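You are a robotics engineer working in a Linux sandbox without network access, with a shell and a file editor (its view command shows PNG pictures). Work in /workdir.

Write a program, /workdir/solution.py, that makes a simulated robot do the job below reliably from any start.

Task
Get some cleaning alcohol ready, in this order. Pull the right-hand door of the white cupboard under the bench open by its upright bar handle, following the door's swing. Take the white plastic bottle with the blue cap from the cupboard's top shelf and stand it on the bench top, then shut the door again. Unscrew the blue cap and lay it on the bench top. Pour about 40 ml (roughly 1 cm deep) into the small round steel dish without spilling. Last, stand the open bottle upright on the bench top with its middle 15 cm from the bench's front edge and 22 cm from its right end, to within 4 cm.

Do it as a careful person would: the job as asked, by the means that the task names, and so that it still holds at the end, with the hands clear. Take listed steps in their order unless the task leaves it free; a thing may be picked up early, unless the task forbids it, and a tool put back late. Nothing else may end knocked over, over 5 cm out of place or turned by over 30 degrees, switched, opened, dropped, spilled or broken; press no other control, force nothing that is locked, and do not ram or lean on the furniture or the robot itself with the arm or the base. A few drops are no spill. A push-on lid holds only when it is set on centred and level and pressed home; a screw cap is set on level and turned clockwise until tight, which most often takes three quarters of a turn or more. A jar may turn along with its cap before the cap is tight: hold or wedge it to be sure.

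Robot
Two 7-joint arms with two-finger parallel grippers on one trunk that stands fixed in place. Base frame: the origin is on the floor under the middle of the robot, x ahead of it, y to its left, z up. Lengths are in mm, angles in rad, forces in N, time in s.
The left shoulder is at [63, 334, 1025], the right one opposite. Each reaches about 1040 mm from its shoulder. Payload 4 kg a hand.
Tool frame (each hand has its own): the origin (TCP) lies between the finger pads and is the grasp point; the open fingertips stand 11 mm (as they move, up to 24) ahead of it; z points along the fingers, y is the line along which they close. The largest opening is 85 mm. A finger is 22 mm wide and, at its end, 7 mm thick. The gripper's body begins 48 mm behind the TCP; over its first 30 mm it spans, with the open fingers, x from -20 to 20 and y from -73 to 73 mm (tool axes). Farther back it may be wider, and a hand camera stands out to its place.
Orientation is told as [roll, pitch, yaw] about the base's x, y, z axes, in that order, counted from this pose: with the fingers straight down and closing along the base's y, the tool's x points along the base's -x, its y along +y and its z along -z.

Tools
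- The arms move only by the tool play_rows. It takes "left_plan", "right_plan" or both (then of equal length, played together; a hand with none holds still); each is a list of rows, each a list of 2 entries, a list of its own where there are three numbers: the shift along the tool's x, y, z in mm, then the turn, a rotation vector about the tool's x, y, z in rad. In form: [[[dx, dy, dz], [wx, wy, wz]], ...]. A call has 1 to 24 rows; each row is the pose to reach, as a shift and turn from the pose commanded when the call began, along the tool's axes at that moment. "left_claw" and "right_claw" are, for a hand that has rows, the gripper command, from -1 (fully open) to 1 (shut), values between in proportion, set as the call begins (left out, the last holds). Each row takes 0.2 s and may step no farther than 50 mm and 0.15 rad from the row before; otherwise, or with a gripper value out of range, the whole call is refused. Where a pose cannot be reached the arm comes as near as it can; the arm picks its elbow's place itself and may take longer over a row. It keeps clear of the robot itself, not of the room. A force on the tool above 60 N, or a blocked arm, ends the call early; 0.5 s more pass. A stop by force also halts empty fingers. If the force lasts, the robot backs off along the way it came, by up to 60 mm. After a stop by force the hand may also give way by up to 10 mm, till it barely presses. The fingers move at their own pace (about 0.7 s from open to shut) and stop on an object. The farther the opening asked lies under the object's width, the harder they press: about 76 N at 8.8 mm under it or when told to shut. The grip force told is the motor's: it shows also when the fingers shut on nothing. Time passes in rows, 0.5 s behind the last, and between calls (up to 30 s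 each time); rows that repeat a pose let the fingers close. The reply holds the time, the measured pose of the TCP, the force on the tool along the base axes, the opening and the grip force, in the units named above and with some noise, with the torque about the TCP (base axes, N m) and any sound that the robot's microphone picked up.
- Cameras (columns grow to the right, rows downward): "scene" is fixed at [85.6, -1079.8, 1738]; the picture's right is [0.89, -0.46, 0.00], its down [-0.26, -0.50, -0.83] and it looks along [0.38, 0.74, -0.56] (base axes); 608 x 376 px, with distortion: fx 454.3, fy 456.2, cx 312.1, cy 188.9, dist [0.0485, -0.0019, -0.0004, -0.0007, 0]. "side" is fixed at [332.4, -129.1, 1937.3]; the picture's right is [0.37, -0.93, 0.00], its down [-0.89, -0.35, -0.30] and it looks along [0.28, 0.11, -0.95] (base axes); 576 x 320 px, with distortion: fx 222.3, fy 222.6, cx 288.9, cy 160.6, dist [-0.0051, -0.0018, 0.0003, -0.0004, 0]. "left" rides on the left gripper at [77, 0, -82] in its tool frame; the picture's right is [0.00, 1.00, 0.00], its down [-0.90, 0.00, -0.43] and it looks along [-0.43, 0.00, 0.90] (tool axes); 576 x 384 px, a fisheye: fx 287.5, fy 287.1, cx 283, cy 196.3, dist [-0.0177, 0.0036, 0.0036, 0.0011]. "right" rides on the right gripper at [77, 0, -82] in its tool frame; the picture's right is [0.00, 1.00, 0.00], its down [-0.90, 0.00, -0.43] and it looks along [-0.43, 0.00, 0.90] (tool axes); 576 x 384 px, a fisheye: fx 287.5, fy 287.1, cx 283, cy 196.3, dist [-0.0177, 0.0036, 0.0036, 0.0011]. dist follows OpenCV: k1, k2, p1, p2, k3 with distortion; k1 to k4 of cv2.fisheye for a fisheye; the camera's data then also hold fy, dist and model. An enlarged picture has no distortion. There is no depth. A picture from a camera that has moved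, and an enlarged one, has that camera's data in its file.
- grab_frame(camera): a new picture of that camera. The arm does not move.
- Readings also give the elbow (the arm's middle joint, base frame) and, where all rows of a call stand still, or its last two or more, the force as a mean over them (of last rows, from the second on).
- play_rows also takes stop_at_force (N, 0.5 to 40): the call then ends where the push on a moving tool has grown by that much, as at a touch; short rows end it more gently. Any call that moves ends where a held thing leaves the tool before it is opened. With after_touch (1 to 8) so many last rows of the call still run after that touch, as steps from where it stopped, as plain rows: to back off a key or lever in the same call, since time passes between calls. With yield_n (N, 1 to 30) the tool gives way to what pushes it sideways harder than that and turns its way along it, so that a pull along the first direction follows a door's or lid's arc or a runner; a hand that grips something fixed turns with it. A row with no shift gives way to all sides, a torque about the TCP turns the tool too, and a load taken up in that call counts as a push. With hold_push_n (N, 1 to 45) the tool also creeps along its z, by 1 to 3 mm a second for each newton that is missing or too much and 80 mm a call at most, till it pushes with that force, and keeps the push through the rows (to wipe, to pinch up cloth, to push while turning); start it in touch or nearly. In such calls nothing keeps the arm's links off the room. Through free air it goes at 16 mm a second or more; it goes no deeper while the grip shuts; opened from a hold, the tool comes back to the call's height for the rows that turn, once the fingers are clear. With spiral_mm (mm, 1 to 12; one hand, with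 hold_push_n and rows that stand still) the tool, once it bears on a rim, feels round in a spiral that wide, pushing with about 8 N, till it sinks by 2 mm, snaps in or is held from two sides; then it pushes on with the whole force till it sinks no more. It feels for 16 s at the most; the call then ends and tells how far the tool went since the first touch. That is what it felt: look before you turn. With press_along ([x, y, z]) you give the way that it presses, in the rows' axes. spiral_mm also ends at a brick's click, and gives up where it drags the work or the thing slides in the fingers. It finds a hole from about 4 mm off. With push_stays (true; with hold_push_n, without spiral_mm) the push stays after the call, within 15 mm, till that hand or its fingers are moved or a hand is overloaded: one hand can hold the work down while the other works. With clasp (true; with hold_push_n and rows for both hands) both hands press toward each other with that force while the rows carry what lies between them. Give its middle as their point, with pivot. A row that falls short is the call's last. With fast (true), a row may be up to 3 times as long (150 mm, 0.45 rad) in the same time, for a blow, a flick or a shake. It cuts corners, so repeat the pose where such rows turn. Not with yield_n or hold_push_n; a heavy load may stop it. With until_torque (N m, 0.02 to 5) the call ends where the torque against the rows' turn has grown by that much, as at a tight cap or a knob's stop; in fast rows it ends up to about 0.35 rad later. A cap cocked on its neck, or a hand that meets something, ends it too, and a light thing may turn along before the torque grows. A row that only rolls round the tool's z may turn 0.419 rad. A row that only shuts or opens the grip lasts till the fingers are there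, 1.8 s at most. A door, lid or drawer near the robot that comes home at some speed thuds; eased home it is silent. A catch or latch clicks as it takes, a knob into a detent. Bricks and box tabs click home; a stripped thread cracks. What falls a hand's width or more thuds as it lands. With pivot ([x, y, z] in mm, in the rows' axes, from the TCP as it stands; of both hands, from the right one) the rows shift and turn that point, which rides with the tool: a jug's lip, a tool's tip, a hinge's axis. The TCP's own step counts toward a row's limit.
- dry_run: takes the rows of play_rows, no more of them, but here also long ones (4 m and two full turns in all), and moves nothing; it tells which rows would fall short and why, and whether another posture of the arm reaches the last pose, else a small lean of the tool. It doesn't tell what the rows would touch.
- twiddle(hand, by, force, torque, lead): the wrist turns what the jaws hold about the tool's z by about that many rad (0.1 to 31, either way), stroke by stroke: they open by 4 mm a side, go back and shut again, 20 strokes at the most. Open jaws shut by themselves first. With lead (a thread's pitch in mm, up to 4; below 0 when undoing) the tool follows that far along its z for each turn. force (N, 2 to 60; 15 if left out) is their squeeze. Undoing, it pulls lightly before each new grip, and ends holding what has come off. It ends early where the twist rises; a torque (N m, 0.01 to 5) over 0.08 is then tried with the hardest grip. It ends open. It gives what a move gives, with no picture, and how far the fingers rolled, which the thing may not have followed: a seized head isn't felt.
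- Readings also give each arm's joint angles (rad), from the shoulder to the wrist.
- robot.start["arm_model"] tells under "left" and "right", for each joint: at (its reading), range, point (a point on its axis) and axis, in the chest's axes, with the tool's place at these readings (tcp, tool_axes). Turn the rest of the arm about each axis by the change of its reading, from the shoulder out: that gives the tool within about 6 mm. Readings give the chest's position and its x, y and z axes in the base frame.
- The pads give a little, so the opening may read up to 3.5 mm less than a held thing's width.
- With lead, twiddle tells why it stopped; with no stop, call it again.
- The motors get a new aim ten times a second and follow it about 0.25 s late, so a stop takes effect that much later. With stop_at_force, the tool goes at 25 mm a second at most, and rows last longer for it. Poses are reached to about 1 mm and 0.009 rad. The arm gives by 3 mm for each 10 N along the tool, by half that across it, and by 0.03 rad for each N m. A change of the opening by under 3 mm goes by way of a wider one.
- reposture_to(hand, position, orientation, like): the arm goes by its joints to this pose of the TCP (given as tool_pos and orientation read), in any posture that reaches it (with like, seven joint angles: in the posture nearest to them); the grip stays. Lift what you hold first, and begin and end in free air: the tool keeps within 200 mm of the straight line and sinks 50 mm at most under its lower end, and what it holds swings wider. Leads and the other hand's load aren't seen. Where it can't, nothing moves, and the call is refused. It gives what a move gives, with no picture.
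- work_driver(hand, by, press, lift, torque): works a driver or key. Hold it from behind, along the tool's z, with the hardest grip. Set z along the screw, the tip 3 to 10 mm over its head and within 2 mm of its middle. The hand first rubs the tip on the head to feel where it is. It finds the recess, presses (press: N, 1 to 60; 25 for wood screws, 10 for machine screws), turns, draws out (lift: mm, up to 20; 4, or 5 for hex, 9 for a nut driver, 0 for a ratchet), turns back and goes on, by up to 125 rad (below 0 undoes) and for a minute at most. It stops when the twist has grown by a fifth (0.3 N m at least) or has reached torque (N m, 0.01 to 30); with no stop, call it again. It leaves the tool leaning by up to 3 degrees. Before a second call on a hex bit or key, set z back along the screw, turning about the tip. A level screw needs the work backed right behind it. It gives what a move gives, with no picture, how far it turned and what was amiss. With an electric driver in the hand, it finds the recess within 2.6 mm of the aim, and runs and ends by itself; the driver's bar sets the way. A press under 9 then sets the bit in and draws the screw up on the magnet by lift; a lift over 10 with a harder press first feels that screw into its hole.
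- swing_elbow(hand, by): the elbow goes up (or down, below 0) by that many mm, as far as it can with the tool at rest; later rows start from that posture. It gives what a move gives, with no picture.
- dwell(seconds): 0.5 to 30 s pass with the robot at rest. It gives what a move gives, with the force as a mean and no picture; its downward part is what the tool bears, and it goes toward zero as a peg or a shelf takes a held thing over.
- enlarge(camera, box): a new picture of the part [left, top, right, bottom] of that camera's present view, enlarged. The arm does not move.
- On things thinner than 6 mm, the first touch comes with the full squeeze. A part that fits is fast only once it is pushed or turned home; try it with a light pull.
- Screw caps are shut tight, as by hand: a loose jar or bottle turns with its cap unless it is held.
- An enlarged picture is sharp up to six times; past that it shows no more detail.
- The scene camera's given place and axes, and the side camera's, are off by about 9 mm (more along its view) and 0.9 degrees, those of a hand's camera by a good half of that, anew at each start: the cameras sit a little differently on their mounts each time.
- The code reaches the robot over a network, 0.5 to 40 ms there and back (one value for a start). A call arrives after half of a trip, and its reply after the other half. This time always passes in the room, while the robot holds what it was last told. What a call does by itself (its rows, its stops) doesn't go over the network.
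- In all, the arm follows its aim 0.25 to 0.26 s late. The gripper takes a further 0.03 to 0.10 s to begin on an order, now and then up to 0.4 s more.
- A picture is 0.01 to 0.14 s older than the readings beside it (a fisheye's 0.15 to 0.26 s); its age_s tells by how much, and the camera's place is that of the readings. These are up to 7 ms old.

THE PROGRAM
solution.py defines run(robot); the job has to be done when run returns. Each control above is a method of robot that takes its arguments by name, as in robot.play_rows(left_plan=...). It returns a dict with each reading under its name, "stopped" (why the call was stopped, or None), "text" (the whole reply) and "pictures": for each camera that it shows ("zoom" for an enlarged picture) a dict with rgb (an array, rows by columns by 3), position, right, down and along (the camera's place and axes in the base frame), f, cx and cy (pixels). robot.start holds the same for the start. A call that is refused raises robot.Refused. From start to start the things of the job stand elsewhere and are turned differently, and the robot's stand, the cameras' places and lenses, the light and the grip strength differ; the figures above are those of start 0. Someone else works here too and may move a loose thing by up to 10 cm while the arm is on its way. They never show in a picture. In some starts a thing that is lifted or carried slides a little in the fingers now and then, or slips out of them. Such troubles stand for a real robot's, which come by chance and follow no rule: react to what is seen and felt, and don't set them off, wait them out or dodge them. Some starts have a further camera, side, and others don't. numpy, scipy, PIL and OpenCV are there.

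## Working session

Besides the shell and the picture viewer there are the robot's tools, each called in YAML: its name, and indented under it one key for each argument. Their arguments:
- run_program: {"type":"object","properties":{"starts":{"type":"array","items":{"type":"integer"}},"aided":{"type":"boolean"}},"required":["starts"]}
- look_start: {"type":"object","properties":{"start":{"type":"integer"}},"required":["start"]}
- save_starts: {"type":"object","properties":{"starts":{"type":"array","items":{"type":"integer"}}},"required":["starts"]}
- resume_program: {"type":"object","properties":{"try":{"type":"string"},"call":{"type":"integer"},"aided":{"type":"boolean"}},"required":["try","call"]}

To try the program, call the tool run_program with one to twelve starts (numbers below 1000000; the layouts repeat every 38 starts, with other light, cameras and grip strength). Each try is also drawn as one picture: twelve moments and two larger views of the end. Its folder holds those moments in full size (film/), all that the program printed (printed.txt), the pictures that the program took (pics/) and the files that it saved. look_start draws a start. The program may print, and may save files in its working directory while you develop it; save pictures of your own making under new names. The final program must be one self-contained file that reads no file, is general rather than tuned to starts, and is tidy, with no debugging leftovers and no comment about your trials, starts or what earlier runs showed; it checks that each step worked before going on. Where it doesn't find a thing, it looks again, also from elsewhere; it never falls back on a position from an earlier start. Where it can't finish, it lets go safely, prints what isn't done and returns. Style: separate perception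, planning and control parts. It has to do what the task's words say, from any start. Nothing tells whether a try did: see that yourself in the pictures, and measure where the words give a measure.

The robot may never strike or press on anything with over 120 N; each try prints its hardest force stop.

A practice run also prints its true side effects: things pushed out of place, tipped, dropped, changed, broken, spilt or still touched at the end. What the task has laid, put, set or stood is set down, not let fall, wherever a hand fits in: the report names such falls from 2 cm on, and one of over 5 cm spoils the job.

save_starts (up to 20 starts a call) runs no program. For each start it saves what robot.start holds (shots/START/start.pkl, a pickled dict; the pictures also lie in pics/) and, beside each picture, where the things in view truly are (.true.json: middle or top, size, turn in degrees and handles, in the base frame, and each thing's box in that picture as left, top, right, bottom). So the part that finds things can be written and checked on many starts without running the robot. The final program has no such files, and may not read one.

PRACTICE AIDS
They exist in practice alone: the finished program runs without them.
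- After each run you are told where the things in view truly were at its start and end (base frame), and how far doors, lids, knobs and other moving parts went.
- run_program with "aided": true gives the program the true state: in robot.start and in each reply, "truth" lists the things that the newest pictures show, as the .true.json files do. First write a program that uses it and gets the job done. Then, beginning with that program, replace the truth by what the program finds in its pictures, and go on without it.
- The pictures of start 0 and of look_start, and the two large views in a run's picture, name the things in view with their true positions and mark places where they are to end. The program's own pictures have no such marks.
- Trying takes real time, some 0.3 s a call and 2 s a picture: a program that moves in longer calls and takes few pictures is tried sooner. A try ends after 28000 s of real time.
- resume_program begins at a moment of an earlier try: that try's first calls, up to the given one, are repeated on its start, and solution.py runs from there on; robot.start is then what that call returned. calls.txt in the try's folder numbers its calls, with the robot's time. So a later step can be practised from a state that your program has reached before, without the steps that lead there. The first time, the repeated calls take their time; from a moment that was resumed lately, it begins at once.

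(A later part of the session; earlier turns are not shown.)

View /tmp/m.png

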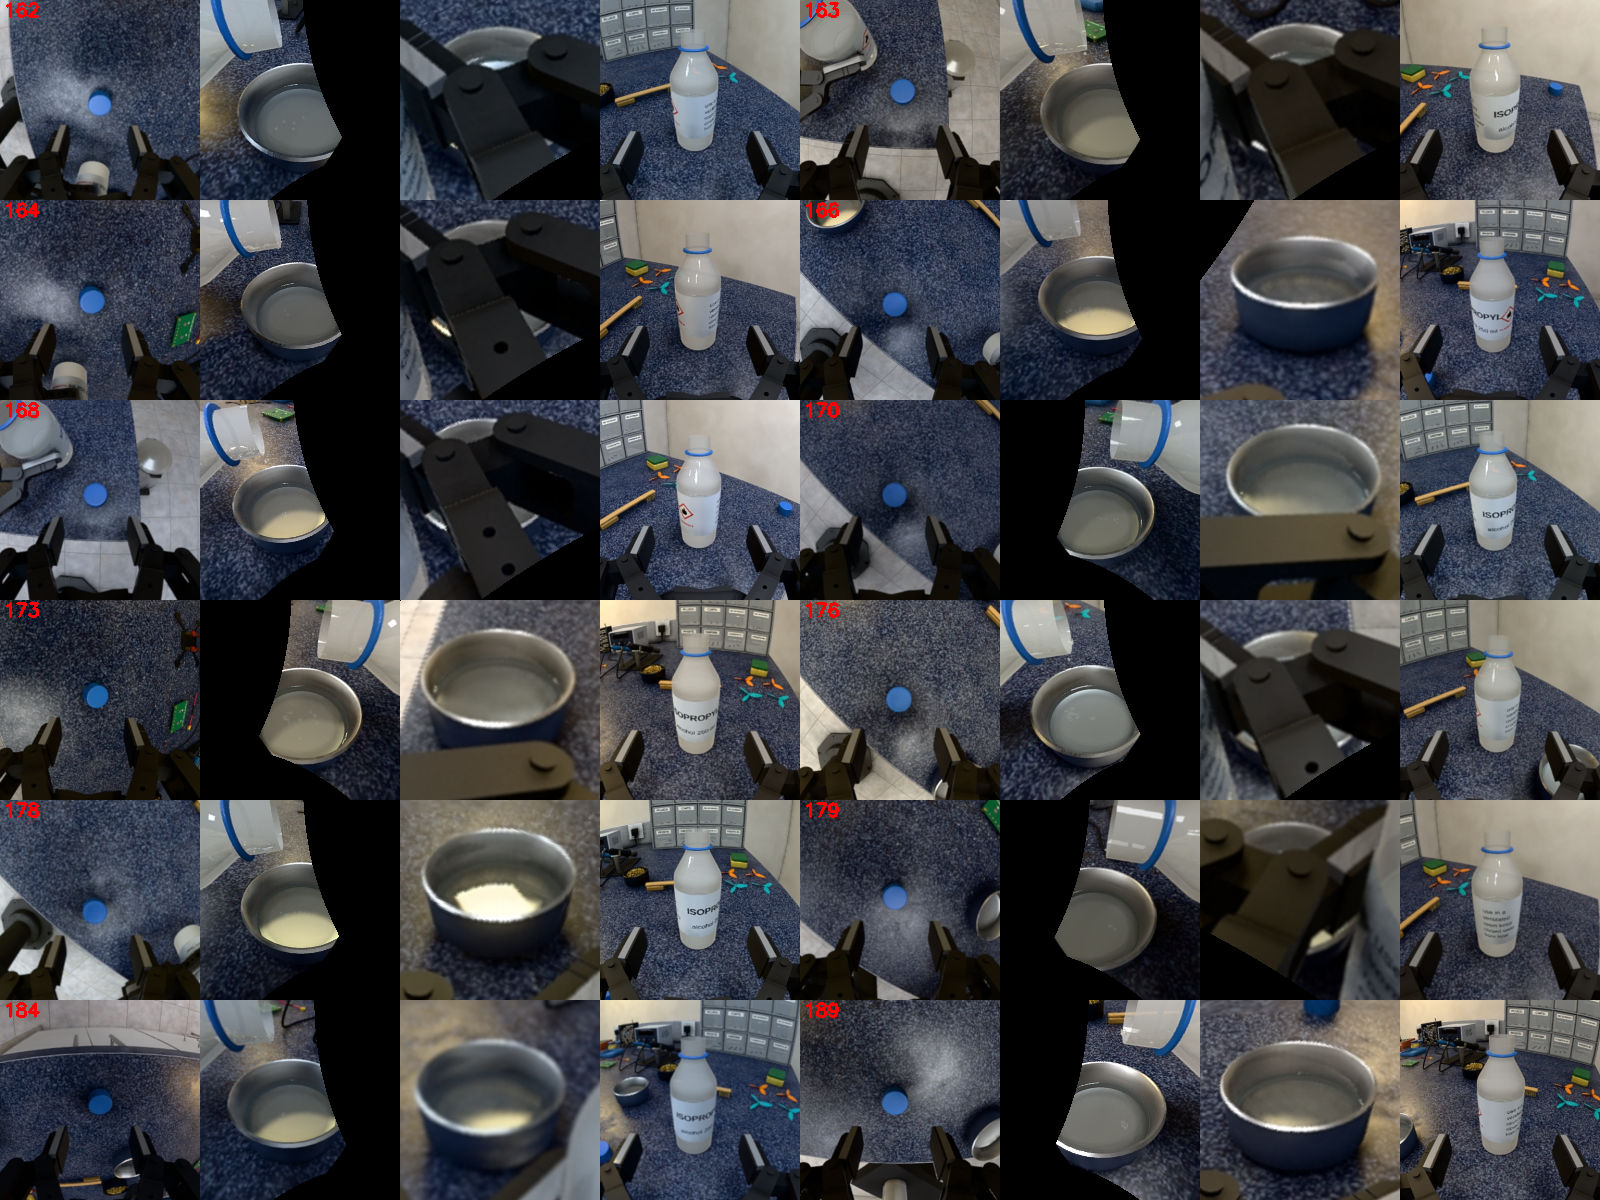

